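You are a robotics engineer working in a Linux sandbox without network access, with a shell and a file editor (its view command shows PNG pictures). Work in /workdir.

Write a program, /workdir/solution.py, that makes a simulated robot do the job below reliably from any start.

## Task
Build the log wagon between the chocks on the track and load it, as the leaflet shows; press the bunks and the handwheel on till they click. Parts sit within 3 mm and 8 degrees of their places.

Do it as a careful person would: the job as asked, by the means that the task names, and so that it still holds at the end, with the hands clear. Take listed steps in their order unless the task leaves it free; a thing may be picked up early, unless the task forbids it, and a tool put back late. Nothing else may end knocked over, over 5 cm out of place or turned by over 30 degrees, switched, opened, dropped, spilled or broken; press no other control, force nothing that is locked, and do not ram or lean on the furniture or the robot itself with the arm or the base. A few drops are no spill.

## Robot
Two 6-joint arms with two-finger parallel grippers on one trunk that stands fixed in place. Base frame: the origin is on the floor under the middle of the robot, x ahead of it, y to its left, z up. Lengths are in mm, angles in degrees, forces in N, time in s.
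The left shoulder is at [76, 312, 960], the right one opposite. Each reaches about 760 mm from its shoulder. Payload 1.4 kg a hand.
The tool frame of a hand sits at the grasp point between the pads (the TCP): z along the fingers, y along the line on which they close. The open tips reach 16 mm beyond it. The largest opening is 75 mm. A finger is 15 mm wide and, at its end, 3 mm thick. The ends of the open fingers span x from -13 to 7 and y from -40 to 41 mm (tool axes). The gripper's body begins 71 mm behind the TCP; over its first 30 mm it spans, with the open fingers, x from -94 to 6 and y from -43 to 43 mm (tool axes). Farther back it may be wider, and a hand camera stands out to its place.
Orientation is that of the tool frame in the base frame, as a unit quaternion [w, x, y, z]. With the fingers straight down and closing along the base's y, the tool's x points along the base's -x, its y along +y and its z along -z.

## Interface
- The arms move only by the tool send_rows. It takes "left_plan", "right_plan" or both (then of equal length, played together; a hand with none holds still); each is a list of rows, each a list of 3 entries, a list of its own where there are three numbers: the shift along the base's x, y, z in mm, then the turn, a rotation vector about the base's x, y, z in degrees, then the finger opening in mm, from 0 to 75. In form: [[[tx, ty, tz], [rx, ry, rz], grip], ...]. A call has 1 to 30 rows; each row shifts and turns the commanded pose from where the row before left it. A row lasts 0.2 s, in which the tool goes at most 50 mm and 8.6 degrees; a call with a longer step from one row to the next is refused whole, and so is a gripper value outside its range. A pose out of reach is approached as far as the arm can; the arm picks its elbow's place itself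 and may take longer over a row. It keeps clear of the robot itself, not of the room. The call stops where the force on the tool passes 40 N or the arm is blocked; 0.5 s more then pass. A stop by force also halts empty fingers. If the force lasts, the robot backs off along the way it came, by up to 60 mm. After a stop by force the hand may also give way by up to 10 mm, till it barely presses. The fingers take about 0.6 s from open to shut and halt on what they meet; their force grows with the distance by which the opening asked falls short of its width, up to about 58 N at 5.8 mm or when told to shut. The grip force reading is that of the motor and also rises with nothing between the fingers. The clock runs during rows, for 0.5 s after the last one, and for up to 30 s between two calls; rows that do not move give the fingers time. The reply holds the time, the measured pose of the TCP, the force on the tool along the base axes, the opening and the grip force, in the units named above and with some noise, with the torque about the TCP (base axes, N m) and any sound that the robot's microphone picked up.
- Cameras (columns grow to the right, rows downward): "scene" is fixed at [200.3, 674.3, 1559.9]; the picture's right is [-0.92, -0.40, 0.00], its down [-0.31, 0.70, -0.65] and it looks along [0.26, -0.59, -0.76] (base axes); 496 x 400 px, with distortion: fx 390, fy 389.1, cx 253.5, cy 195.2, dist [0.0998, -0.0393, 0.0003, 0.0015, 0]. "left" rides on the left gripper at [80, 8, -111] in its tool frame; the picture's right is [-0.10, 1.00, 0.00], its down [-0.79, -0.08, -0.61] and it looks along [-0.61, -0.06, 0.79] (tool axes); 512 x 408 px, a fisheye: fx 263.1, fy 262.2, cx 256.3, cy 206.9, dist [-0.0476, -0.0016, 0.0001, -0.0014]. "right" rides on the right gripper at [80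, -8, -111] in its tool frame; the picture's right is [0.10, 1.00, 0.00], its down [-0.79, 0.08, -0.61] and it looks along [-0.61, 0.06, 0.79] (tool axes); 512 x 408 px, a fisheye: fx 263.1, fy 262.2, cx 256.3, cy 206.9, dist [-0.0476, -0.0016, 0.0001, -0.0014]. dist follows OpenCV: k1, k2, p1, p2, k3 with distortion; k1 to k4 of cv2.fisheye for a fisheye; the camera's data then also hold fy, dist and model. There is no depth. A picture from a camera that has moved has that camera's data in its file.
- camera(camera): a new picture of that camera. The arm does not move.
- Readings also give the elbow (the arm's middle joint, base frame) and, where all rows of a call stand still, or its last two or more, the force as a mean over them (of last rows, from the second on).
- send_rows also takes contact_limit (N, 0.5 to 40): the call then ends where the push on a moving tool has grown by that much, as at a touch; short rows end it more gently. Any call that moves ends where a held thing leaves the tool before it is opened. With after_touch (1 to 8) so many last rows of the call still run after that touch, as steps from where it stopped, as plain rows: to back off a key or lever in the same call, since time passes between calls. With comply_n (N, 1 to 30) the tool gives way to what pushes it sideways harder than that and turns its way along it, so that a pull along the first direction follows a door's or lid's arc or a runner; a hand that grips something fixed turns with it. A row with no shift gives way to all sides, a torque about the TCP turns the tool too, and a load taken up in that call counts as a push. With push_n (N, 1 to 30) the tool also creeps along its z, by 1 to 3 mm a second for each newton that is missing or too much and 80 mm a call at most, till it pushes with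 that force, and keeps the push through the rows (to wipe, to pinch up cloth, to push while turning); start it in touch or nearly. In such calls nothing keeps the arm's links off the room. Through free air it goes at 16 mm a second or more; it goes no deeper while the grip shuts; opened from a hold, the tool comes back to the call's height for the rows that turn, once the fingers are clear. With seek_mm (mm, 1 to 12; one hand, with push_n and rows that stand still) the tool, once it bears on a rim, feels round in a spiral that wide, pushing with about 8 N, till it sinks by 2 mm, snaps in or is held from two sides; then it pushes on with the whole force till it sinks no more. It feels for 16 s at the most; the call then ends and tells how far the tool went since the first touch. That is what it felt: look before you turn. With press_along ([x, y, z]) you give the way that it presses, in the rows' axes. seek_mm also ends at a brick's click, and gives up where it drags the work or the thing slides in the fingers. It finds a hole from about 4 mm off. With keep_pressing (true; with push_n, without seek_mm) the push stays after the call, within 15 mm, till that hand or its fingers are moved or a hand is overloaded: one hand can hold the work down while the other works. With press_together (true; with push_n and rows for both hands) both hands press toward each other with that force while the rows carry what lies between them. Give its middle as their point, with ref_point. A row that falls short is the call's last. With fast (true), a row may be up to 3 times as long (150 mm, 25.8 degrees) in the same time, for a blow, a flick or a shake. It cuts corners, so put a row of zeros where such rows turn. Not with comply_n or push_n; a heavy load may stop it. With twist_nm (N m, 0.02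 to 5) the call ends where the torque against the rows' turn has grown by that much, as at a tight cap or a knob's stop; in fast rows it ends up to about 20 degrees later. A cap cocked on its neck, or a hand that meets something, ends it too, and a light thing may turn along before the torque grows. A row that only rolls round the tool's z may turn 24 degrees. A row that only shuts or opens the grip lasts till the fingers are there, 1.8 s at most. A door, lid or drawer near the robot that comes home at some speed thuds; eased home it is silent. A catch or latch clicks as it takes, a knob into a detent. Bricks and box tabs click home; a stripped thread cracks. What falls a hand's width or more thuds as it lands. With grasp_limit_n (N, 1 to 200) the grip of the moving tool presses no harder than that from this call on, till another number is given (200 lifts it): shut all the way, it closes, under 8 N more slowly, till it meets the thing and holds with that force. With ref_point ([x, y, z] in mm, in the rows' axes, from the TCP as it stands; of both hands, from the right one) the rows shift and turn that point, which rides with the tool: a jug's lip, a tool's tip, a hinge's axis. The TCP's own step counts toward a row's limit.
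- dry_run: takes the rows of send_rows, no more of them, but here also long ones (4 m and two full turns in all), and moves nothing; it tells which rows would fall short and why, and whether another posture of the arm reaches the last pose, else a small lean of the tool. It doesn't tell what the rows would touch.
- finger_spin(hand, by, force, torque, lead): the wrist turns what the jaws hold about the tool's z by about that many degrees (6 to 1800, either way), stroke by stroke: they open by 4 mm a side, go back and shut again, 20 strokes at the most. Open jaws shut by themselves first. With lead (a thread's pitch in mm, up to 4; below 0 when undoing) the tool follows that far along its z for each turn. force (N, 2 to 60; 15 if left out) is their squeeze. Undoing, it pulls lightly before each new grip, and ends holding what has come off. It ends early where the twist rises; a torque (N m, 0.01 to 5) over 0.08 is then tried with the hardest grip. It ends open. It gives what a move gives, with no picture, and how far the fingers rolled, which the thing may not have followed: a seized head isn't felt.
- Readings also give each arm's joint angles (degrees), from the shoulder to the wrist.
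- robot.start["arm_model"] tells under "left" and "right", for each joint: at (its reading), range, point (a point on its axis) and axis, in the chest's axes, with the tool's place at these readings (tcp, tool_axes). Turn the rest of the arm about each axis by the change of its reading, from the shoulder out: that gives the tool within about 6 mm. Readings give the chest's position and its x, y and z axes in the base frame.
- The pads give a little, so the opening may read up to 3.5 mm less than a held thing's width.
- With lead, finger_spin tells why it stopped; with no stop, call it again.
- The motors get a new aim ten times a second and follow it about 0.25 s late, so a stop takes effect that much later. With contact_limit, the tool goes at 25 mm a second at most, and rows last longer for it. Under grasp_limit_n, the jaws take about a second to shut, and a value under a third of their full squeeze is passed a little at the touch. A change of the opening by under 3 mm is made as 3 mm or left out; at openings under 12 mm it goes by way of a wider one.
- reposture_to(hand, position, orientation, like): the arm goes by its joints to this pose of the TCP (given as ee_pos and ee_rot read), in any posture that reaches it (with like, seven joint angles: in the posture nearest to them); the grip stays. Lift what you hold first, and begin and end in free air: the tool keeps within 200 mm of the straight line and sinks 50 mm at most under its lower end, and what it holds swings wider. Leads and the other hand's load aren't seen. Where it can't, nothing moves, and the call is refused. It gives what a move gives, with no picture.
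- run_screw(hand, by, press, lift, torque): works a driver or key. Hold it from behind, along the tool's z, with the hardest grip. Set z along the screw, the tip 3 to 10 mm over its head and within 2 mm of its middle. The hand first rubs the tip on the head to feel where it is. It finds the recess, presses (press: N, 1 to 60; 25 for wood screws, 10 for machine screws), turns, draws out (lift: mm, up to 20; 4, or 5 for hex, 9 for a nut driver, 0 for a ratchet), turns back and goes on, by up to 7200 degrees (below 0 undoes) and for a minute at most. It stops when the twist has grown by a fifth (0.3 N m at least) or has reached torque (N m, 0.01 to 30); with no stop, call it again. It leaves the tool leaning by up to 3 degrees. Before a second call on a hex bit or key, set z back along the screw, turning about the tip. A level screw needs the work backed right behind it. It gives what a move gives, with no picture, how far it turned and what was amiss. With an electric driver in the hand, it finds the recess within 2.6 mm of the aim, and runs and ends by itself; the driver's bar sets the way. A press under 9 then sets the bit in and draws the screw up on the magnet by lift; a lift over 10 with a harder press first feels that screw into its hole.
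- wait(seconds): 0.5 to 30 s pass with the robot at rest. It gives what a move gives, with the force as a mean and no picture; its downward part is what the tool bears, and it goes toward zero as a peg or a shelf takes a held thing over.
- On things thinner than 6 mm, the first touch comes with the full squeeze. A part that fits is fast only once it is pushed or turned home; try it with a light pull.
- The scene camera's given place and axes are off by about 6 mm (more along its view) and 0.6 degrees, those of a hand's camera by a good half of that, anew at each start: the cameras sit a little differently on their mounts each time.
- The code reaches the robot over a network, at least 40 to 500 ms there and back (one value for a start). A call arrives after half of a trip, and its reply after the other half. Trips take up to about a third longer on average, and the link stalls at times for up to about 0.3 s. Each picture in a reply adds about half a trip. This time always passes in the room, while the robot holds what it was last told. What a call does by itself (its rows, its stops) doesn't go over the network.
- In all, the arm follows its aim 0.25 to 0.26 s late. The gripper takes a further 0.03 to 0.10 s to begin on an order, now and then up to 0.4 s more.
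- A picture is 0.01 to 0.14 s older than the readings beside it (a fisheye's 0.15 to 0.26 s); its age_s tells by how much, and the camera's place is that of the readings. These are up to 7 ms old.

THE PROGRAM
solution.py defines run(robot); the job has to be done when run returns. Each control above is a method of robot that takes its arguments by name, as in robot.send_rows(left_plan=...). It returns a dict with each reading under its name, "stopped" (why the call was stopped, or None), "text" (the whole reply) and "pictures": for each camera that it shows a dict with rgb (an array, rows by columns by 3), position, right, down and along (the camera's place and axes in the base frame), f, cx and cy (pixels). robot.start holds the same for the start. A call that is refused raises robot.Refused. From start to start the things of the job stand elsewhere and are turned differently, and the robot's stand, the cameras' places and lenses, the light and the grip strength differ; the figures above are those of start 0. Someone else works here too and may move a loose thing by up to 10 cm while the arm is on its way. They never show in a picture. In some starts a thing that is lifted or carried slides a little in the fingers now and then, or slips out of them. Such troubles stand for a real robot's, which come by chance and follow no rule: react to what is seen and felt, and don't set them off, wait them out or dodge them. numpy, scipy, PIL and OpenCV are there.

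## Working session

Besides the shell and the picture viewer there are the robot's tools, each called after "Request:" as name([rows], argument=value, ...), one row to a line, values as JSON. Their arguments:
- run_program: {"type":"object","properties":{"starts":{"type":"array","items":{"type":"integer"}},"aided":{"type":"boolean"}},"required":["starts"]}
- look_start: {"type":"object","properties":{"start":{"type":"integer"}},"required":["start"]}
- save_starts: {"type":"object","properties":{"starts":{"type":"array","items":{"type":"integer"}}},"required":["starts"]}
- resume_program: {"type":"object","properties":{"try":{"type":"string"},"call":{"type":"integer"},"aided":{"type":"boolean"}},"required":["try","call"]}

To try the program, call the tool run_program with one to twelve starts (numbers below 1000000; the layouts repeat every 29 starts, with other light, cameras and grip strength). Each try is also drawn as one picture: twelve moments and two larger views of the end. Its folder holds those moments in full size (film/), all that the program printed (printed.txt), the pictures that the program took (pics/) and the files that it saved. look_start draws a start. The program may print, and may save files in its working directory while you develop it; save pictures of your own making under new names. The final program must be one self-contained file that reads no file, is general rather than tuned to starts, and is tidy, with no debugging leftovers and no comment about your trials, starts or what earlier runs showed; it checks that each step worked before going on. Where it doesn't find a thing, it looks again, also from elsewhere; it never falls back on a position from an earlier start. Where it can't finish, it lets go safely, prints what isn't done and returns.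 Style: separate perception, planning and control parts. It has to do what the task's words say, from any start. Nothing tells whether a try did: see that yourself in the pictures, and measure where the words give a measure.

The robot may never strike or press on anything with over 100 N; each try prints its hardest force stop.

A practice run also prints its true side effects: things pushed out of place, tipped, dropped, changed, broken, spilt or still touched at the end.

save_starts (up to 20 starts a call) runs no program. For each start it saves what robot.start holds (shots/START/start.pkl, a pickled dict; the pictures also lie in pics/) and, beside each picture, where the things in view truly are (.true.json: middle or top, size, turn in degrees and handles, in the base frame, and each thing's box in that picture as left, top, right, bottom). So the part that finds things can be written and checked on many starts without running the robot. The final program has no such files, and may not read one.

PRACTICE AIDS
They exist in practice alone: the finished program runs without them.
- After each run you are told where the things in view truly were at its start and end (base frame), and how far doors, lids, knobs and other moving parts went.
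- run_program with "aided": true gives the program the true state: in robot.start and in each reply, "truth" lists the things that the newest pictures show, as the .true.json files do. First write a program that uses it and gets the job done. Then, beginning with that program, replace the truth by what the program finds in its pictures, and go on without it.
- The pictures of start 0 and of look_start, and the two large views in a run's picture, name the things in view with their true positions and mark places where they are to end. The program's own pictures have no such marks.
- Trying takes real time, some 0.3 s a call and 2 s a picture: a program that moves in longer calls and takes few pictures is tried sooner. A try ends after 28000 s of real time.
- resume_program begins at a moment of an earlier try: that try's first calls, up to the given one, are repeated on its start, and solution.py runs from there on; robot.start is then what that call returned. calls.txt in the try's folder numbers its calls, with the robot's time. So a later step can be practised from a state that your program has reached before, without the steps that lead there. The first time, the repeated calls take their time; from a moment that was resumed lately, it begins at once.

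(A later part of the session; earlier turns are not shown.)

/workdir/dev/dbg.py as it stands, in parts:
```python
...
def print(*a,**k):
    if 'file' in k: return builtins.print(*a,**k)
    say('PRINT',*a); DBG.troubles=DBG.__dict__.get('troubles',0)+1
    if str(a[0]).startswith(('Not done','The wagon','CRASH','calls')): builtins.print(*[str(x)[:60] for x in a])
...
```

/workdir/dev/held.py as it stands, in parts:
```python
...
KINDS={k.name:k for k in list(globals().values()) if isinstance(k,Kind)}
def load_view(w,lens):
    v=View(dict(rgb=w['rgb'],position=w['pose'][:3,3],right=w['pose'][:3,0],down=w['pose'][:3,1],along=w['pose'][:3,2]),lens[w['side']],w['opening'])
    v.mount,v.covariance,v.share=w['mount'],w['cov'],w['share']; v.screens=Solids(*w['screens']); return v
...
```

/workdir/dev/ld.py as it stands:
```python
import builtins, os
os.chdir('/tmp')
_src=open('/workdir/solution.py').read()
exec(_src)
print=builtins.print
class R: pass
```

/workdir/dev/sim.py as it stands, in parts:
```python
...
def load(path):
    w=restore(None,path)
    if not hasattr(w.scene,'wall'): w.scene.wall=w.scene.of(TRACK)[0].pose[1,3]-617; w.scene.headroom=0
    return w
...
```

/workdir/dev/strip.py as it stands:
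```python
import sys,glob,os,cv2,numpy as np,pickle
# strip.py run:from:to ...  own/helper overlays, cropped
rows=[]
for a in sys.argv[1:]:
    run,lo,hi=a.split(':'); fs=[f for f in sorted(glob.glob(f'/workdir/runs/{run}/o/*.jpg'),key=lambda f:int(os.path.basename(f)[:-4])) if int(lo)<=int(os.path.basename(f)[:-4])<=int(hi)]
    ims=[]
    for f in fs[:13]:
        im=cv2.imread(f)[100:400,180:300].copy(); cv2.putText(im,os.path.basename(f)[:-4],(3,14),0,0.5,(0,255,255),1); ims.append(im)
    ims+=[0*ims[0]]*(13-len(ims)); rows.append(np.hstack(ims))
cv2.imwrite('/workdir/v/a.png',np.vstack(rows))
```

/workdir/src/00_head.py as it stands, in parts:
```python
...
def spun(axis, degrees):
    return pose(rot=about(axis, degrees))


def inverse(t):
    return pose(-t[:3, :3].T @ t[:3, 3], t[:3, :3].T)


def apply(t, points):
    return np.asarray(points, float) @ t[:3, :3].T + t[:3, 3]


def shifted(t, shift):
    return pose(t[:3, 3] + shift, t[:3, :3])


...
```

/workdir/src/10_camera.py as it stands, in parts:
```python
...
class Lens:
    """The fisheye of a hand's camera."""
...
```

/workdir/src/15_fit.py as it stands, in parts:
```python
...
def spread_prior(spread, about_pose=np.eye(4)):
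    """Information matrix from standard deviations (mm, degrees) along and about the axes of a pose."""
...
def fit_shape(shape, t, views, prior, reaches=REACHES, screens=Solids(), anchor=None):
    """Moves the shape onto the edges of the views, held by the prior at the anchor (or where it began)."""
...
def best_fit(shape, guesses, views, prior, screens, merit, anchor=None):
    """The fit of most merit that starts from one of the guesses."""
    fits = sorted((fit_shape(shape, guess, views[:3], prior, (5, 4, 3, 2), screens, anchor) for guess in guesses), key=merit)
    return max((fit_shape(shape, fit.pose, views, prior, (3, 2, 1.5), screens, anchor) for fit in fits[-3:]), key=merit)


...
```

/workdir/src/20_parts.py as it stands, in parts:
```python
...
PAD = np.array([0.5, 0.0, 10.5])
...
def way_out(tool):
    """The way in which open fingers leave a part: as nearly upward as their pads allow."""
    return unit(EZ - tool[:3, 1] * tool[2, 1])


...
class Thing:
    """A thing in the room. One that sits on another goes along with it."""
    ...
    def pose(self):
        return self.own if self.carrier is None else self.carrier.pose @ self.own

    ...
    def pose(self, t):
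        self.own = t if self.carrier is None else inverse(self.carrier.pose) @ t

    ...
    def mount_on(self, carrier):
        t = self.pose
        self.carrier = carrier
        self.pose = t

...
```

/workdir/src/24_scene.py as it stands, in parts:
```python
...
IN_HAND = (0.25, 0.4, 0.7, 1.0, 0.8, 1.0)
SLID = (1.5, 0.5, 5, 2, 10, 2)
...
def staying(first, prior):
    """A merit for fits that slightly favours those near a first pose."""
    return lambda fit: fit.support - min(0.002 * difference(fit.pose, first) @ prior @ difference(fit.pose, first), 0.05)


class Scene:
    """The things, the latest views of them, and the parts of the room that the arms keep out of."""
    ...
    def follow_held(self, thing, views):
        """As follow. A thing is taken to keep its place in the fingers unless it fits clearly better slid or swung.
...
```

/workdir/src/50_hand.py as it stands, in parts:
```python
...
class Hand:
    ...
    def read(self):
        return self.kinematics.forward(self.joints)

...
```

```bash
cd /workdir; python dev/stakestat.py 083 | awk 'NR>1' | sed 's/083_start//' | python3 -c "
import sys,re
for l in sys.stdin:
    m=re.match(r'(\d+) (\d+) (\w+) +(\w+) tot \[(.*?)\] lows (.*?) res.*sup (.*)',l)
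    lows=re.findall(r'(-?[\d.]+)\(([\d.]+),',m.group(6)); tot=[float(x) for x in m.group(5).split()]
    odd=len(lows)!=2 or float(lows[0][0])<3.2 or max(map(abs,tot))>3 or max(float(x[1]) for x in lows)>1.3
    if odd or m.group(3)+m.group(4)=='nearright': print(m.group(1),m.group(2),m.group(3),m.group(4),tot,m.group(6),m.group(7))
" | cut -c1-150; grep -H -E "PRINT|leant|heard: .*(pop|thud)|touch" runs/083_*/log.txt | grep -v -E "The wagon is|PRINT calls" | sed 's/runs.083_start//; s/.log.txt//' | cut -c1-170
```

```text
260 954 near right [-0.0, -0.1, -0.2] 5.1(0.6,-0N) 2.0(0.2,0N) 0.64/30 0.50/39
271 716 far right [-2.0, -0.1, 5.5] 1.5(0.2,-0N) 1.2(0.1,-0N) 0.70/47 0.75/43
271 774 far left [2.2, 0.1, -1.6] 2.8(0.5,0N) 2.3(0.2,0N) 0.68/44 0.76/33
271 824 near right [1.5, 0.2, -2.0] 6.0(0.1,0N) 1.9(0.0,0N) 0.66/37 0.72/33
273 627 far right [1.7, 0.2, -3.2] 5.3(0.4,-0N) 1.1(0.4,1N) 0.68/43 0.83/35
273 730 near right [0.4, 0.1, 0.4] 3.6(0.8,1N) 1.1(0.6,1N) 0.67/33 0.65/34
274 675 far left [-1.0, -0.1, 3.3] 5.2(0.4,-0N) 3.6(0.4,2N) 0.71/49 0.70/35
274 732 near right [1.2, 0.1, 0.2] 5.0(0.1,2N) 1.8(0.2,0N) 0.58/42 0.65/34
275 711 far right [0.3, -0.1, -0.4] 10.2(0.8,4N) 5.2(0.4,1N) 1.4(0.1,0N) 0.70/46 0.81/32
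275 847 near right [0.4, 0.1, -0.4] 9.7(1.0,2N) 5.2(0.3,0N) 1.0(0.3,1N) 0.78/44 0.64/35
275 921 near left [0.6, 0.0, -0.2] 3.1(0.1,1N) 1.2(0.3,1N) 0.74/43 0.80/32
276 646 near right [1.2, -0.1, -0.7] 9.2(0.9,9N) 4.4(0.3,0N) 1.0(0.3,1N) 0.66/34 0.64/35
276 713 near left [4.7, 0.4, -5.8] 10.2(0.3,12N) 9.9(0.4,13N) 9.9(1.4,13N) 10.2(1.0,12N) 4.3(2.2,1N) 2.6(1.7,0N) 0.63/36 0.69/40
277 662 near right [0.5, 0.1, -0.8] 4.4(0.3,1N) 0.6(0.5,0N) 0.59/31 0.62/27
278 715 near right [2.6, 0.1, 0.2] 1.3(0.0,2N) 1.4(0.0,2N) 0.69/37 0.59/36
279 672 near right [-0.2, 0.0, 3.7] 5.7(0.3,1N) 7.4(0.5,1N) 5.4(0.1,1N) 1.5(0.2,0N) 0.57/36 0.74/33
280 652 far left [0.6, 0.1, -0.3] 2.1(0.4,-0N) 1.9(0.3,-0N) 0.69/39 0.78/34
280 696 near right [1.3, -0.0, -0.3] 3.1(0.0,-0N) 1.8(0.1,0N) 0.60/43 0.63/33
281 716 near right [-0.1, -0.2, 1.1] 5.9(0.2,2N) 0.9(0.3,2N) 0.59/42 0.66/35
281 777 near left [2.6, 0.5, -5.3] 5.3(0.2,1N) 1.2(0.3,1N) 0.71/36 0.80/33
282 781 near right [3.8, 0.3, -6.6] 3.5(0.3,0N) 2.1(0.3,0N) 0.57/41 0.66/35
282 838 near left [1.6, 0.1, -2.4] 2.0(0.4,1N) 2.0(0.4,1N) 0.72/35 0.79/33
260:[401 125s] PRINT right bunk: the right arm has met something
260:[794 211s] PRINT far stake of the right bunk: the left arm does not reach there
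260:[823 216s] PRINT far stake of the right bunk: the frame is not where it was
271:[352 124s] PRINT left bunk: the right arm was stopped: stopped in row 7 (right hand): the held thing left the tool; the commanded pose is now the measured one
271:[422 136s]    >> send_rows {'push_n': 10, 'press_along': [0, 0, -1], 'seek_mm': 3} stopped in row 3 (left hand): it sank and bears again, or is held from two sides; t
271:[506 149s]    >> send_rows {'push_n': 10, 'press_along': [0, 0, -1], 'seek_mm': 3} stopped in row 3 (left hand): it sank and bears again, or is held from two sides; t
271:[955 223s] PRINT far log: the log is not where it was
273:[535 142s]    >> send_rows {'push_n': 10, 'press_along': [0, 0, -1], 'seek_mm': 3} stopped in row 3 (right hand): it sank and bears again, or is held from two sides; 
274:[481 142s]    >> send_rows {'push_n': 10, 'press_along': [0, 0, -1], 'seek_mm': 3} stopped in row 3 (right hand): it sank and bears again, or is held from two sides; 
275:[573 143s]    >> send_rows {'push_n': 10, 'press_along': [0, 0, -1], 'seek_mm': 3} stopped in row 3 (left hand): it sank and bears again, or is held from two sides; t
275:[623 153s]    >> send_rows {'push_n': 10, 'press_along': [0, 0, -1], 'seek_mm': 3} stopped in row 3 (right hand): it sank and bears again, or is held from two sides; 
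275:[750 175s] PRINT far stake of the right bunk: the frame is not where it was
276:[437 117s]    >> send_rows {'push_n': 10, 'press_along': [0, 0, -1], 'seek_mm': 3} stopped in row 3 (right hand): it sank and bears again, or is held from two sides; 
276:[879 186s] PRINT far log: the left arm was stopped: stopped in row 5 (left hand): the held thing left the tool; the commanded pose is now the measured one
276:[951 204s] PRINT near log: the right arm was stopped: stopped in row 6 (right hand): the held thing left the tool; the commanded pose is now the measured one
276:[1096 236s] PRINT last look: the stake is not where it was
277:[424 120s]    >> send_rows {'push_n': 10, 'press_along': [0, 0, -1], 'seek_mm': 3} stopped in row 3 (right hand): it sank and bears again, or is held from two sides; 
277:[530 137s] PRINT far stake of the right bunk: the far stake of the right bunk can't be put in with this grip
277:[531 137s] PRINT far stake of the right bunk: the far stake of the right bunk can't be put in with this grip
278:[951 223s] PRINT top log: the right arm was stopped: stopped in row 6 (right hand): the held thing left the tool; the commanded pose is now the measured one
281:[285 95s] PRINT right coupler: the coupler is not where it was
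281:[401 125s] PRINT left bunk: the bunk is not where it was
281:[525 147s]    >> send_rows {'push_n': 10, 'press_along': [0, 0, -1], 'seek_mm': 3} stopped in row 3 (right hand): it sank and bears again, or is held from two sides; 
282:[243 84s] PRINT left coupler: the coupler is not where it was
282:[266 88s] PRINT left coupler: the coupler is not where it was
282:[556 140s]    >> send_rows {'push_n': 10, 'press_along': [0, 0, -1], 'seek_mm': 3} stopped in row 3 (right hand): it sank and bears again, or is held from two sides; 
282:[893 195s] PRINT far log: the log is not where it was
282:[925 200s] PRINT far log: the left arm was stopped: stopped in row 6 (left hand): the held thing left the tool; the commanded pose is now the measured one
282:[1138 242s] PRINT last look: the stake is not where it was
```

```bash
cd /workdir; python dev/strip.py 083_start276:725:775 083_start276:776:850 083_start279:680:740; awk '/^\[713 /,/RESULT/' runs/083_start276/log.txt | grep -E "  stake|lower|look|bunk  " | sed -E 's/ +/ /g; s/ [0-9]+s\]/]/' | cut -c1-125 | sed -n 9,34p
```

```text
[725] look 725 left share 0.97 innov [-0.23 -0.08 0.05 -0.05 0.13 -0.04] doubt 0.23
[725] stake 0.74/28 own moved [ 0.14 -0.14 0.03 -0.04 0.24 0. ] at [324.72 386.06 751.74]
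[727] look 727 left share 0.97 innov [ 0.16 0.13 0.05 0.03 -0.04 -0.03] doubt 0.25
[727] stake 0.74/51 own moved [-3.5 -0.3 3.91 0.37 -5.66 -0.05] at [328.53 386.27 774.27]
[731] look 730 left share 0.97 innov [ 0.02 -0.68 0.45 0.17 -0.05 -0.01] doubt 0.36
[731] look 731 right share 0.92 innov [-0.01 0.1 0.13 -0.08 -0.17 0.04] doubt 0.66
[731] stake 0.64/48 0.76/54 own moved [ 4.32 0.29 -5.25 -0.34 5.54 0.04] at [446.47 204.33 855.21]
[731] bunk 0.84/91 0.87/89 own moved [-0.11 -0.01 -0.13 0.28 -0.01 0.02] at [480.76 202.74 815.67]
[734] look 733 left share 0.97 innov [ 0.47 0.54 -0.09 0.02 0.03 0.12] doubt 0.29
[734] look 734 right share 0.93 innov [-0.22 0.23 0.15 -0.03 0.01 -0.03] doubt 0.52
[734] stake 0.63/48 0.66/54 own moved [ 0.13 0.17 -0.13 -0.15 0.1 0.04] at [445.88 204.07 837.05]
[734] bunk 0.80/86 0.86/90 own moved [ 0.05 -0.07 0.11 0.36 -0.06 0.22] at [480.74 202.69 815.79]
[747] look 746 left share 0.97 innov [-0.06 0.51 0.29 0.06 -0.04 -0.06] doubt 0.28
[747] look 747 right share 0.93 innov [-0.18 0.22 -0.08 -0.02 0.08 0.06] doubt 0.48
[747] stake 0.68/49 0.80/54 own moved [ 0.11 -0.08 -0.02 0.12 0.1 -0.02] at [446.1 202.91 837.72]
[747] bunk 0.77/87 0.84/91 own moved [ 0.05 0.17 -0.1 0.25 -0.05 -0.06] at [480.81 202.68 815.82]
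[758] look 757 left share 0.97 innov [ 0.04 -0.11 0.03 -0. -0.03 0.07] doubt 0.27
[758] look 758 right share 0.92 innov [-0.14 0.28 -0.27 -0.03 0.03 0.06] doubt 0.47
[758] stake 0.54/49 0.76/54 own moved [ 0.28 -0.21 -0.07 0.32 0.33 -0.05] at [446.07 202.46 837.1 ]
[758] bunk 0.81/87 0.86/92 own moved [ 0.05 -0.09 -0.03 0.11 -0.02 0.03] at [480.79 202.68 815.91]
[773] look 772 left share 0.97 innov [ 0.28 -0.27 1.57 -0.05 -0.1 -0.06] doubt 0.27
[773] look 773 right share 0.92 innov [-0.21 0.07 -0.01 0.01 0.04 0.03] doubt 0.46
[773] stake 0.66/49 0.79/53 own moved [ 0.3 0.12 -0.02 -0.15 0.25 0.03] at [445.93 201.93 829.95]
[773] bunk 0.77/85 0.86/84 own moved [-0. 0.01 -0.01 0.18 -0.02 0.07] at [480.96 202.79 815.65]
[773] lower 5.5 [ 0.33 0.03 10.17] 0.7 [ 0.5 -1. 12.2]
[777] look 776 left share 0.96 innov [-0.52 -0.1 -2.03 0.08 0.2 -0.04] doubt 0.27
```

View /workdir/v/a.png

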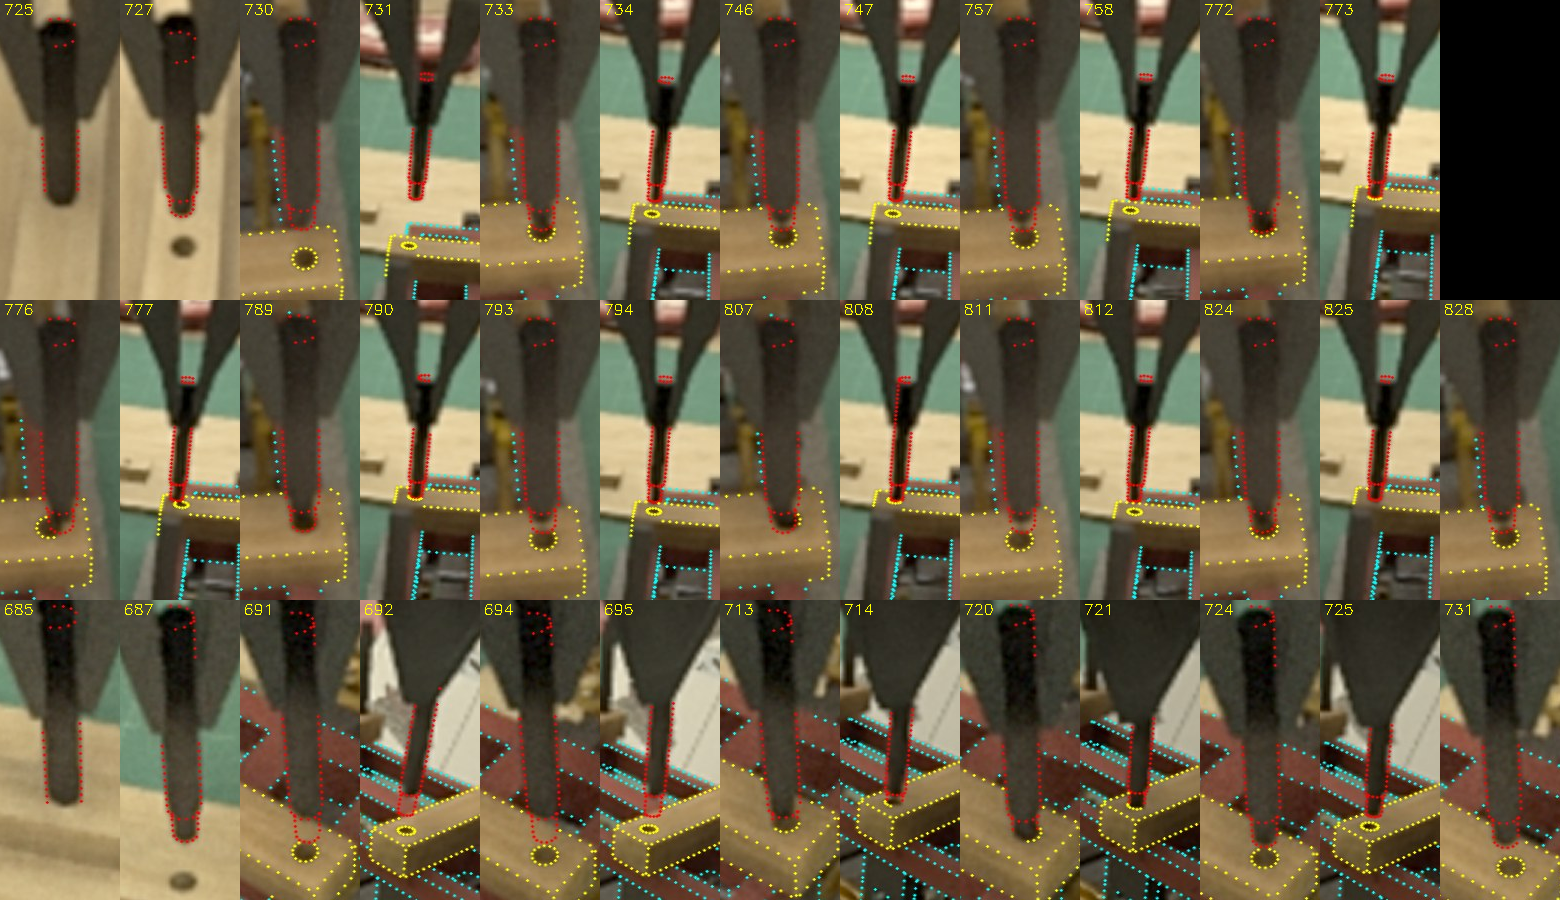

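```bash
cd /workdir; cat > dev/held2.py <<'E'
import sys,glob,pickle
_argv=sys.argv; exec(open('/workdir/dev/held.py').read().split("if __name__")[0])
def chains(run,kind):
    d='/workdir/runs/'+run; lens={s:Lens(p) for s,p in pickle.load(open(d+'/lens.pkl','rb')).items() if s!='scene'}
    ns=sorted(int(os.path.basename(f)[:-4]) for f in glob.glob(d+'/w/*.pkl')); k=0; last=None; cur=[]
    while k<len(ns):
        ws=[pickle.load(open(d+'/w/%03d.pkl'%ns[k],'rb'))]; n=ns[k]; k+=1
        if k<len(ns) and ns[k]==n+1:
            w2=pickle.load(open(d+'/w/%03d.pkl'%ns[k],'rb'))
            if w2['side']!=ws[0]['side']: ws.append(w2); k+=1
        held=[j for j,t in enumerate(ws[0]['things']) if t[2] and t[0]==kind]
        if held:
            if not cur: j=held[0]; own0=inverse(last['pose']@inverse(last['mount']))@last['things'][j][1]
            cur.append((n,ws))
        else:
            if cur and len(cur)>=4 and len(cur)<16: yield own0,cur,lens
            cur=[]; last=ws[0]
def guesses_of(thing):
    tool, first = thing.carrier.tool, thing.pose
    closing, up, pad = tool[:3, 1], way_out(tool), pose(apply(tool, PAD))
    grip = pose(pad[:3, 3] - first[:3, 3], np.array([np.cross(closing, up), closing, up]).T)
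    swung = [pad @ spun(closing, angle) @ inverse(pad) @ first for angle in (0, -5, 5, -12, 12, -25, 25)]
    guesses = [shifted(t, -drop * up) for t in swung for drop in (0, 4, 9)]
    guesses += [shifted(first, grip[:3, :3] @ step) for step in ((-3, 0, 0), (3, 0, 0), (0, 0, 3), (0, 0, 7))]
    return grip,guesses
def old(self,thing,views): return Scene.follow_held(self,thing,views)
def tiers(EASED,margin=0.07):
  def f(self,thing,views):
    first,screens=thing.pose,self.screens(thing); grip,guesses=guesses_of(thing)
    firm,loose=spread_prior(IN_HAND,grip),spread_prior(SLID,grip)
    kept=fit_shape(thing.kind.shape,first,views,firm,screens=screens)
    if kept.support>0.8: return kept,firm
    eased=fit_shape(thing.kind.shape,first,views,spread_prior(EASED,grip),screens=screens)
    slid=best_fit(thing.kind.shape,guesses,views,loose,screens,staying(first,loose),first)
    better=lambda a,b,m: a.support*min(a.lines/b.lines,1)>b.support+m
    if better(slid,kept,0.07) and better(slid,eased,margin): return slid,firm
    return (eased if better(eased,kept,0.07) else kept),firm
  return f
VAR=dict(old=old,t1=tiers((1.5,0.5,1.5,2,3,2)),t2=tiers((1.0,0.5,0.7,2,3,2),0.05))
if __name__=='__main__':
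  kind=_argv[1]; rng=np.random.default_rng(0); out=[]
  for run in _argv[3:]:
    for own0,cur,lens in chains(run,kind):
        res={}; shifts=[rng.normal(size=3)*0.5 for _ in cur]
        views_all=[[load_view(w,lens) for w in ws] for n,ws in cur]
        for vs,s in zip(views_all,shifts):
            for v in vs[1:]: v.pose=shifted(v.pose,s)
        for name,f in VAR.items():
            own=own0; tr=[]
            for (n,ws),views in zip(cur,views_all):
                scene=Scene(); scene.things=[Thing(KINDS[a],b) for a,b,c in ws[0]['things'] if not c]
                thing=Thing(KINDS[kind],views[0].tool@own); thing.mount_on(views[0]); scene.things.append(thing)
                fit,_=f(scene,thing,views); own=inverse(views[0].tool)@fit.pose
                tr.append(np.r_[(inverse(own0)@own)[:3,3],fit.support])
            res[name]=np.array(tr)
        out.append((run,[n for n,_ in cur],res))
  pickle.dump(out,open(_argv[2],'wb'))
E
export OMP_NUM_THREADS=1 OPENBLAS_NUM_THREADS=1; time (timeout 560 python dev/held2.py stake /tmp/s1.pkl $(ls runs | grep ^083) 2>&1 | tail -5 & timeout 560 python dev/held2.py stake /tmp/s2.pkl $(ls runs | grep ^077) 2>&1 | tail -5; wait)
cat > dev/held3.py <<'E'
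import pickle,sys,numpy as np
out=sum((pickle.load(open(f,'rb')) for f in sys.argv[1:]),[]); print(len(out))
for name in out[0][2]:
    z=np.array([np.abs(r[2][name][1:,2]).max() for r in out]); xy=np.array([np.hypot(*r[2][name][1:,:2].T).max() for r in out])
    print(name,'max|dz| >2: %d >3: %d >4: %d  rms %.2f | xy>2: %d >3: %d rms %.2f sup %.3f'%((z>2).sum(),(z>3).sum(),(z>4).sum(),np.sqrt((z**2).mean()),(xy>2).sum(),(xy>3).sum(),np.sqrt((xy**2).mean()),np.mean([r[2][name][1:,3].mean() for r in out])))
for run,ns,res in out:
    if max(np.abs(v[:,2]).max() for v in res.values())>3: print(run[-3:],ns[0],' || '.join(k+' '+' '.join('%.0f'%x for x in v[:8,2]) for k,v in res.items()))
E
python dev/held3.py /tmp/s1.pkl /tmp/s2.pkl | cut -c1-150 | head -40
```

```text
100
old max|dz| >2: 29 >3: 10 >4: 4  rms 2.04 | xy>2: 27 >3: 11 rms 2.13 sup 0.677
t1 max|dz| >2: 19 >3: 5 >4: 1  rms 1.54 | xy>2: 23 >3: 9 rms 1.96 sup 0.674
t2 max|dz| >2: 20 >3: 5 >4: 2  rms 1.60 | xy>2: 28 >3: 11 rms 2.04 sup 0.673
260 675 old 6 1 1 1 1 1 1 1 || t1 1 1 1 1 1 1 1 1 || t2 0 1 1 1 1 1 1 1
260 968 old 0 0 0 -3 2 || t1 0 0 0 -3 -3 || t2 0 0 0 -3 2
273 819 old 0 1 0 -4 -3 || t1 0 0 0 0 0 || t2 0 0 0 0 -0
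279 687 old 3 1 1 2 0 0 2 2 || t1 3 2 2 2 1 1 1 1 || t2 3 1 1 2 0 0 0 1
280 620 old 4 4 4 4 4 || t1 4 4 4 4 4 || t2 4 4 4 4 4
282 673 old 5 3 3 3 4 3 3 || t1 5 4 3 3 4 4 3 || t2 5 3 3 3 4 3 3
282 796 old -5 -8 1 0 0 || t1 0 1 1 0 0 || t2 0 1 1 0 0
282 852 old 0 4 4 4 4 || t1 0 3 3 3 3 || t2 0 4 4 4 4
247 577 old 5 2 1 2 2 || t1 5 2 1 2 2 || t2 5 2 2 2 2
247 683 old -3 2 0 1 1 || t1 0 1 0 0 1 || t2 0 2 1 1 1
249 770 old 0 0 0 -0 3 || t1 0 0 0 -0 0 || t2 0 0 0 -0 -0
252 696 old 0 1 0 0 -5 || t1 0 1 0 0 1 || t2 0 1 0 1 1
253 644 old 0 3 2 3 2 3 || t1 0 2 2 3 2 3 || t2 0 3 2 3 2 3
253 825 old 5 5 5 2 1 || t1 0 0 0 0 0 || t2 5 5 5 2 1
255 332 old 0 -4 -4 -4 -4 -4 -4 2 || t1 0 0 0 0 0 0 0 1 || t2 0 0 0 0 0 0 0 1
256 908 old 2 2 2 2 1 1 || t1 2 2 2 2 1 1 || t2 0 1 3 3 3 3
real	5m21.459s
user	10m14.622s
sys	0m2.676s
```

```bash
cd /workdir; cat > dev/ownstrip.py <<'E'
import sys,glob,os,cv2,numpy as np,pickle
rows=[]
for a in sys.argv[1:]:
    run,lo=a.split(':'); ns=sorted(int(os.path.basename(f)[:-4]) for f in glob.glob(f'/workdir/runs/{run}/w/*.pkl')); k=ns.index(int(lo))-1; ims=[]; side=None
    for n in ns[k:k+12]:
        w=pickle.load(open(f'/workdir/runs/{run}/w/{n:03d}.pkl','rb')); side=side or w['side']
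        if w['side']!=side or len(ims)==4: continue
        im=w['rgb'][::-1,::-1,::-1][165:270,236:286]; im=cv2.resize((255*(im/255.)**0.6).astype(np.uint8),None,fx=3,fy=3,interpolation=cv2.INTER_CUBIC)
        for y in range(0,315,30): im[y,:8]=(0,255,255)
        cv2.putText(im,f'{run[-3:]} {n}',(20,14),0,0.5,(0,255,255),1); ims.append(im)
    rows.append(np.hstack(ims))
cv2.imwrite('/workdir/v/a.png',np.vstack([np.hstack(rows[i:i+2]) for i in range(0,len(rows),2)]))
E
python dev/ownstrip.py 083_start280:620 083_start282:673 083_start282:852 077_start247:577
```

```text
(no output)
```

View /workdir/v/a.png

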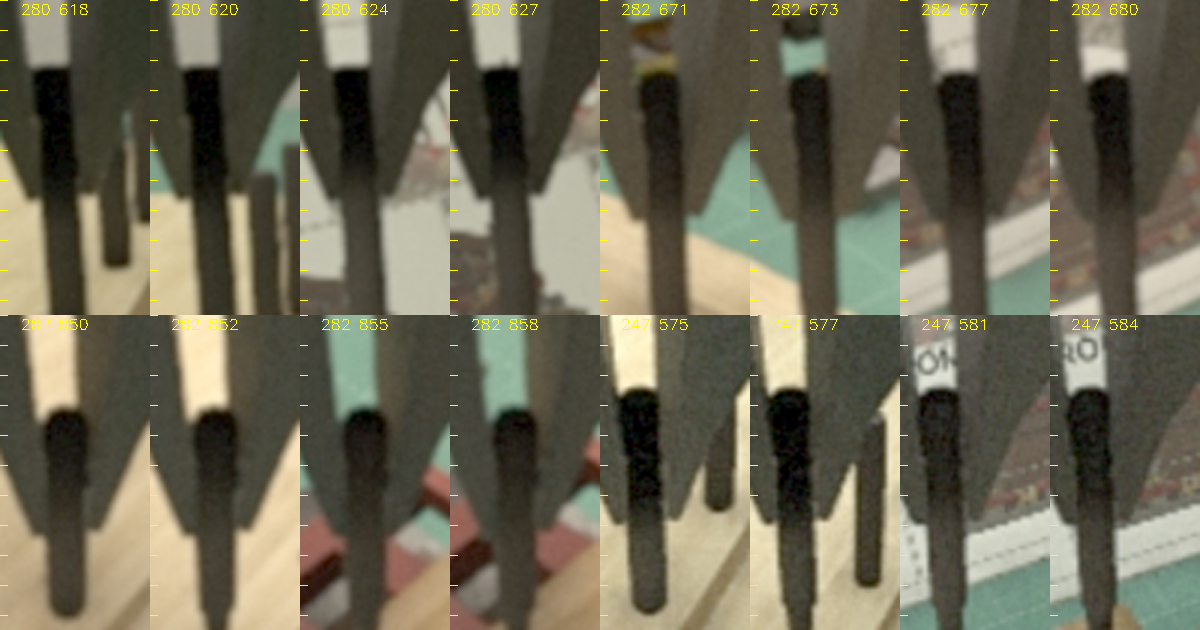

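```bash
cd /workdir && ls src && wc -l src/*.py && grep -n "def follow_held" -A55 src/24_scene.py && grep -n "^SLID\|^FIRM\|^[A-Z_]* = " src/24_scene.py
```

```text
00_head.py
05_solids.py
10_camera.py
12_fingers.py
15_fit.py
16_register.py
20_parts.py
22_find.py
24_scene.py
30_arm.py
40_paths.py
42_grasps.py
43_pushes.py
44_raking.py
50_hand.py
60_worker.py
61_search.py
62_place.py
70_job.py
   101 src/00_head.py
   159 src/05_solids.py
   162 src/10_camera.py
    52 src/12_fingers.py
   153 src/15_fit.py
    53 src/16_register.py
   300 src/20_parts.py
   273 src/22_find.py
   153 src/24_scene.py
   169 src/30_arm.py
   203 src/40_paths.py
   200 src/42_grasps.py
    64 src/43_pushes.py
    63 src/44_raking.py
   251 src/50_hand.py
   230 src/60_worker.py
   132 src/61_search.py
   192 src/62_place.py
   244 src/70_job.py
  3154 total
138:    def follow_held(self, thing, views):
139-        """As follow. A thing is taken to keep its place in the fingers unless it fits clearly better slid or swung.
140-
141-        Lines that a slide takes out of sight count against it."""
142-        tool, first, screens = thing.carrier.tool, thing.pose, self.screens(thing)
143-        closing, up, pad = tool[:3, 1], way_out(tool), pose(apply(tool, PAD))
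144-        grip = pose(pad[:3, 3] - first[:3, 3], np.array([np.cross(closing, up), closing, up]).T)
145-        firm, loose = spread_prior(IN_HAND, grip), spread_prior(SLID, grip)
146-        kept = fit_shape(thing.kind.shape, first, views, firm, screens=screens)
147-        if kept.support > 0.8:
148-            return kept, firm
149-        swung = [pad @ spun(closing, angle) @ inverse(pad) @ first for angle in (0, -5, 5, -12, 12, -25, 25)]
150-        guesses = [shifted(t, -drop * up) for t in swung for drop in (0, 4, 9)]
151-        guesses += [shifted(first, grip[:3, :3] @ step) for step in ((-3, 0, 0), (3, 0, 0), (0, 0, 3), (0, 0, 7))]
152-        slid = best_fit(thing.kind.shape, guesses, views, loose, screens, staying(first, loose), first)
153-        return (slid, firm) if slid.support * min(slid.lines / kept.lines, 1) > kept.support + 0.07 else (kept, firm)
5:FIXED = (0.15, 0.15, 0.15, 0.05, 0.05, 0.05)
6:RESTING = (3, 3, 0.7, 1.5, 1.5, 6)
7:SEATED = (1.0, 1.0, 0.5, 0.5, 0.5, 1.0)
8:GRASPED = (0.8, 0.8, 0.4, 1.5, 1.0, 3)
9:IN_HAND = (0.25, 0.4, 0.7, 1.0, 0.8, 1.0)
10:SLID = (1.5, 0.5, 5, 2, 10, 2)
11:LET_GO = (2.5, 2.5, 2, 4, 4, 5)
12:LAID = (2.0, 2.5, 0.4, 0.4, 0.4, 1.5)
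13:PUSHED = (5, 5, 0.7, 1.5, 1.5, 14)
14:NEAREST_X = 245.0
```

```bash
cd /workdir && cat dev/held2.py | head -120; cat dev/mk.sh
```

```text
import sys,glob,pickle
_argv=sys.argv; exec(open('/workdir/dev/held.py').read().split("if __name__")[0])
def chains(run,kind):
    d='/workdir/runs/'+run; lens={s:Lens(p) for s,p in pickle.load(open(d+'/lens.pkl','rb')).items() if s!='scene'}
    ns=sorted(int(os.path.basename(f)[:-4]) for f in glob.glob(d+'/w/*.pkl')); k=0; last=None; cur=[]
    while k<len(ns):
        ws=[pickle.load(open(d+'/w/%03d.pkl'%ns[k],'rb'))]; n=ns[k]; k+=1
        if k<len(ns) and ns[k]==n+1:
            w2=pickle.load(open(d+'/w/%03d.pkl'%ns[k],'rb'))
            if w2['side']!=ws[0]['side']: ws.append(w2); k+=1
        held=[j for j,t in enumerate(ws[0]['things']) if t[2] and t[0]==kind]
        if held:
            if not cur: j=held[0]; own0=inverse(last['pose']@inverse(last['mount']))@last['things'][j][1]
            cur.append((n,ws))
        else:
            if cur and len(cur)>=4 and len(cur)<16: yield own0,cur,lens
            cur=[]; last=ws[0]
def guesses_of(thing):
    tool, first = thing.carrier.tool, thing.pose
    closing, up, pad = tool[:3, 1], way_out(tool), pose(apply(tool, PAD))
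    grip = pose(pad[:3, 3] - first[:3, 3], np.array([np.cross(closing, up), closing, up]).T)
    swung = [pad @ spun(closing, angle) @ inverse(pad) @ first for angle in (0, -5, 5, -12, 12, -25, 25)]
    guesses = [shifted(t, -drop * up) for t in swung for drop in (0, 4, 9)]
    guesses += [shifted(first, grip[:3, :3] @ step) for step in ((-3, 0, 0), (3, 0, 0), (0, 0, 3), (0, 0, 7))]
    return grip,guesses
def old(self,thing,views): return Scene.follow_held(self,thing,views)
def tiers(EASED,margin=0.07):
  def f(self,thing,views):
    first,screens=thing.pose,self.screens(thing); grip,guesses=guesses_of(thing)
    firm,loose=spread_prior(IN_HAND,grip),spread_prior(SLID,grip)
    kept=fit_shape(thing.kind.shape,first,views,firm,screens=screens)
    if kept.support>0.8: return kept,firm
    eased=fit_shape(thing.kind.shape,first,views,spread_prior(EASED,grip),screens=screens)
    slid=best_fit(thing.kind.shape,guesses,views,loose,screens,staying(first,loose),first)
    better=lambda a,b,m: a.support*min(a.lines/b.lines,1)>b.support+m
    if better(slid,kept,0.07) and better(slid,eased,margin): return slid,firm
    return (eased if better(eased,kept,0.07) else kept),firm
  return f
VAR=dict(old=old,t1=tiers((1.5,0.5,1.5,2,3,2)),t2=tiers((1.0,0.5,0.7,2,3,2),0.05))
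if __name__=='__main__':
  kind=_argv[1]; rng=np.random.default_rng(0); out=[]
  for run in _argv[3:]:
    for own0,cur,lens in chains(run,kind):
        res={}; shifts=[rng.normal(size=3)*0.5 for _ in cur]
        views_all=[[load_view(w,lens) for w in ws] for n,ws in cur]
        for vs,s in zip(views_all,shifts):
            for v in vs[1:]: v.pose=shifted(v.pose,s)
        for name,f in VAR.items():
            own=own0; tr=[]
            for (n,ws),views in zip(cur,views_all):
                scene=Scene(); scene.things=[Thing(KINDS[a],b) for a,b,c in ws[0]['things'] if not c]
                thing=Thing(KINDS[kind],views[0].tool@own); thing.mount_on(views[0]); scene.things.append(thing)
                fit,_=f(scene,thing,views); own=inverse(views[0].tool)@fit.pose
                tr.append(np.r_[(inverse(own0)@own)[:3,3],fit.support])
            res[name]=np.array(tr)
        out.append((run,[n for n,_ in cur],res))
  pickle.dump(out,open(_argv[2],'wb'))
#!/bin/bash
cd /workdir; python - "$@" <<'P'
import glob,sys
parts=[open(f).read().strip('\n') for f in sorted(glob.glob('src/*.py'))+sys.argv[1:]]
open('solution.py','w').write('\n\n\n'.join(parts)+'\n')
P
python -m py_compile solution.py && wc -l solution.py
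```

```bash
cd /workdir && cp -r src dev/src_bak14 && cat src/24_scene.py && grep -n "def best_fit" -A25 src/15_fit.py
```

```text
# ======================================================================================================
# Perception: what is known of the room
# ======================================================================================================

FIXED = (0.15, 0.15, 0.15, 0.05, 0.05, 0.05)
RESTING = (3, 3, 0.7, 1.5, 1.5, 6)
SEATED = (1.0, 1.0, 0.5, 0.5, 0.5, 1.0)
GRASPED = (0.8, 0.8, 0.4, 1.5, 1.0, 3)
IN_HAND = (0.25, 0.4, 0.7, 1.0, 0.8, 1.0)
SLID = (1.5, 0.5, 5, 2, 10, 2)
LET_GO = (2.5, 2.5, 2, 4, 4, 5)
LAID = (2.0, 2.5, 0.4, 0.4, 0.4, 1.5)
PUSHED = (5, 5, 0.7, 1.5, 1.5, 14)
NEAREST_X = 245.0


def staying(first, prior):
    """A merit for fits that slightly favours those near a first pose."""
    return lambda fit: fit.support - min(0.002 * difference(fit.pose, first) @ prior @ difference(fit.pose, first), 0.05)


class Scene:
    """The things, the latest views of them, and the parts of the room that the arms keep out of."""

    def __init__(self):
        self.things, self.views, self.origin = [], collections.deque(maxlen=16), None
        self.mat, self.headroom, self.wall = np.zeros((0, 3)), 108.0, -440.0

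    @property
    def room(self):
        return self.table + self.walls

    @property
    def table(self):
        """The table, with headroom above it while there are things on it that have not been found."""
        return box((150, 1500), (-1200, 1200), (600, MAT_Z + self.headroom))

    @property
    def walls(self):
        """The wall to the right, and all that may hold a leaflet not yet found."""
        wall = box((-500, 1500), (-1500, self.wall), (0, 1800))
        return wall if self.of(LEAFLET) else wall + box((570, 1500), (-300, 330), (600, 1050))

    def of(self, *kinds):
        return [thing for thing in self.things if thing.kind in kinds]

    def solids(self, *but):
        """The solids of all things but these and what rides on them."""
        return union(thing.solids for thing in self.things if not any(thing.rides_on(other) for other in but))

    def riders(self, part):
        """The solids of what rides on a part."""
        return union(thing.solids for thing in self.things if thing is not part and thing.rides_on(part))

    def screens(self, thing):
        return union(other.solids for other in self.things if other is not thing).near(thing.centre, 240)

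    def shows(self, thing, views):
        """Whether one of the views shows a fair part of a thing."""
        return any(len(visible_lines(thing.kind.shape, thing.pose, view, self.screens(thing))[0]) > 15 for view in views)

    def bare_mat(self, xs, ys):
        """A grid of spots about the track's middle, and which of them the views show as bare mat."""
        x, y = self.of(TRACK)[0].pose[:2, 3]
        grid = np.stack(np.meshgrid(x + xs, y + ys, [MAT_Z]), -1)[:, :, 0]
        return grid, evidence(list(self.views), grid.reshape(-1, 3), "mat")[0].reshape(grid.shape[:2]) > 0.3

    def map_wall(self):
        """The wall stands just beyond where the mat is last seen."""
        grid, bare = self.bare_mat(np.arange(-220, 200, 10), np.arange(-900, -300, 5))
        self.wall = grid[bare.mean(1) > 0.15, 0, 1].min(initial=self.wall + 12) - 12

    def map_mat(self):
        """Notes the spots before the track round which the views show bare mat, but for those too near the trunk."""
        grid, bare = self.bare_mat(np.arange(-300, -50, 10), np.arange(-220, 221, 10))
        margins = ndimage.distance_transform_edt(np.pad(ndimage.binary_closing(bare), 1))[1:-1, 1:-1]
        self.mat = grid[(margins >= 4) & (grid[..., 0] > NEAREST_X)]

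    def taken(self, part):
        """Where no bit of a part may be set down: among the other things, and near the table's edge."""
        return self.solids(part) + box((0, self.mat[:, 0].min(initial=1500) - 44), both_ways(1200), (600, 1000))

    def free_spots(self, part, count=7):
        """Some spots of bare mat, well apart from all things but this one."""
        room = self.solids(part).distance(self.mat)
        spots = self.mat[room > min(0.6 * room.max(initial=0), 0.5 * part.kind.radius + 35)]
        return [spots.mean(0)[:2], *thinned(spots, count - 1)[:, :2]] if len(spots) else []

    def pick_square(self, view):
        """Moves a view by whole squares of the mat's grid, which all look alike, to where it fits the track."""
        def merit(step):
            fits = (fit_shape(TRACK.shape, shifted(track.pose, -step), [view], spread_prior(RESTING)) for track in self.of(TRACK))
            return sum(fit.support + 0.3 * paint_score(TRACK, fit.pose, [view]) for fit in fits) - 0.04 * step.any()

        view.pose = shifted(view.pose, max(GRID * np.array(list(itertools.product((0, -1, 1), (0, -1, 1), [0]))), key=merit))

    def adjust(self, priors, views):
        """Fits the things and the views together, with the help of the landmarks that the views show."""
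        landmarks = [thing for thing in self.of(*LANDMARKS)
                     if min(thing.solids.distance(np.array([view.pose[:3, 3] for view in views]))) < 260]
        priors = {thing: spread_prior(FIXED) for thing in landmarks} | priors
        if priors:
            adjust(priors, views, {thing: self.screens(thing) for thing in priors})

    def follow(self, thing, views, spread, expected=()):
        """The best fit of a thing near where it was, and the prior that holds it there.

        Where it may be expected, it is taken to be unless that fits worse."""
        if spread is IN_HAND:
            return self.follow_held(thing, views)
        prior, screens, first = spread_prior(spread), self.screens(thing), thing.pose
        loose = np.array(spread) * [1, 1, 1, *[np.pi / 180] * 3] * (np.array(spread) >= [2, 2, 2, 4, 4, 4])
        guesses = [first, *slides(thing.kind, first, (0.1, 0.2, 0.35) if thing.kind is LOG and loose.any() else ())]
        guesses += [nudged(first, size * step) for step in np.diag(loose) if step.any() for size in (-2.5, -1, 1, 2.5)]
        fit = best_fit(thing.kind.shape, guesses, views, prior, screens, staying(first, prior), first)
        if len(expected) and (loose.any() or fit.support < 0.75):
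            other = best_fit(thing.kind.shape, expected, views, spread_prior(SEATED), screens, lambda fit: fit.support)
            if other.support > fit.support - 0.08 * loose.any():
                return other, spread_prior(SEATED)
        return fit, prior

    def take_along(self, place):
        """Moves the landmark under a place along with the part that has left it, if the views bear that out."""
        landmark, part, kept = place.below.part, place.part, place.part.pose
        along = part.kind.nearest(kept, place.over()) @ inverse(place.own)
        guess = flat_pose(*along[:2, 3], landmark.pose[2, 3], yaw_of(along))
        landmark.pose = self.follow(landmark, best_views(self.views, part.centre), FIXED, [guess])[0].pose
        part.pose = kept

    def roll_along(self, place):
        """A frame well out of its place puts its wheelsets in doubt; if it stands as high as there, they have rolled along."""
        ahead, _, above = place.miss(place.part)[0]
        for wheelset in self.of(WHEELSET) if abs(ahead) > 10 or above < -4 else ():
            wheelset.doubted = True
            if abs(above) < 4:
                wheelset.pose = place.part.pose @ inverse(place.over()) @ wheelset.pose

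    def follow_held(self, thing, views):
        """As follow. A thing is taken to keep its place in the fingers unless it fits clearly better slid or swung.

        Lines that a slide takes out of sight count against it."""
        tool, first, screens = thing.carrier.tool, thing.pose, self.screens(thing)
        closing, up, pad = tool[:3, 1], way_out(tool), pose(apply(tool, PAD))
        grip = pose(pad[:3, 3] - first[:3, 3], np.array([np.cross(closing, up), closing, up]).T)
        firm, loose = spread_prior(IN_HAND, grip), spread_prior(SLID, grip)
        kept = fit_shape(thing.kind.shape, first, views, firm, screens=screens)
        if kept.support > 0.8:
            return kept, firm
        swung = [pad @ spun(closing, angle) @ inverse(pad) @ first for angle in (0, -5, 5, -12, 12, -25, 25)]
        guesses = [shifted(t, -drop * up) for t in swung for drop in (0, 4, 9)]
        guesses += [shifted(first, grip[:3, :3] @ step) for step in ((-3, 0, 0), (3, 0, 0), (0, 0, 3), (0, 0, 7))]
        slid = best_fit(thing.kind.shape, guesses, views, loose, screens, staying(first, loose), first)
        return (slid, firm) if slid.support * min(slid.lines / kept.lines, 1) > kept.support + 0.07 else (kept, firm)
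113:def best_fit(shape, guesses, views, prior, screens, merit, anchor=None):
114-    """The fit of most merit that starts from one of the guesses."""
115-    fits = sorted((fit_shape(shape, guess, views[:3], prior, (5, 4, 3, 2), screens, anchor) for guess in guesses), key=merit)
116-    return max((fit_shape(shape, fit.pose, views, prior, (3, 2, 1.5), screens, anchor) for fit in fits[-3:]), key=merit)
117-
118-
119-def adjust(priors, views, screens):
120-    """Moves things and cameras together until the things' lines lie on the pictures' edges.
121-
122-    priors tells for each thing how firmly it is held to its place on its carrier, which may be a view or
123-    another of the things. The views get their new poses and covariances."""
124-    nodes = [*views, *priors]
125-    part = {node: slice(6 * k, 6 * k + 6) for k, node in enumerate(nodes)}
126-    prior = linalg.block_diag(*(np.linalg.inv(view.covariance) for view in views), *priors.values())
127-    anchors = {view: view.pose for view in views} | {thing: thing.own for thing in priors}
128-
129-    def motion(node, point):
130-        """How the unknowns move what rides with a node, as a nudge about a point."""
131-        matrix = np.zeros((6, len(prior)))
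132-        while node is not None:
133-            if node in part:
134-                matrix[:, part[node]] = np.eye(6)
135-                matrix[:3, part[node]][:, 3:] = np.cross(point - node.pose[:3, 3], np.eye(3))
136-            node = getattr(node, "carrier", None)
137-        return matrix
138-
```

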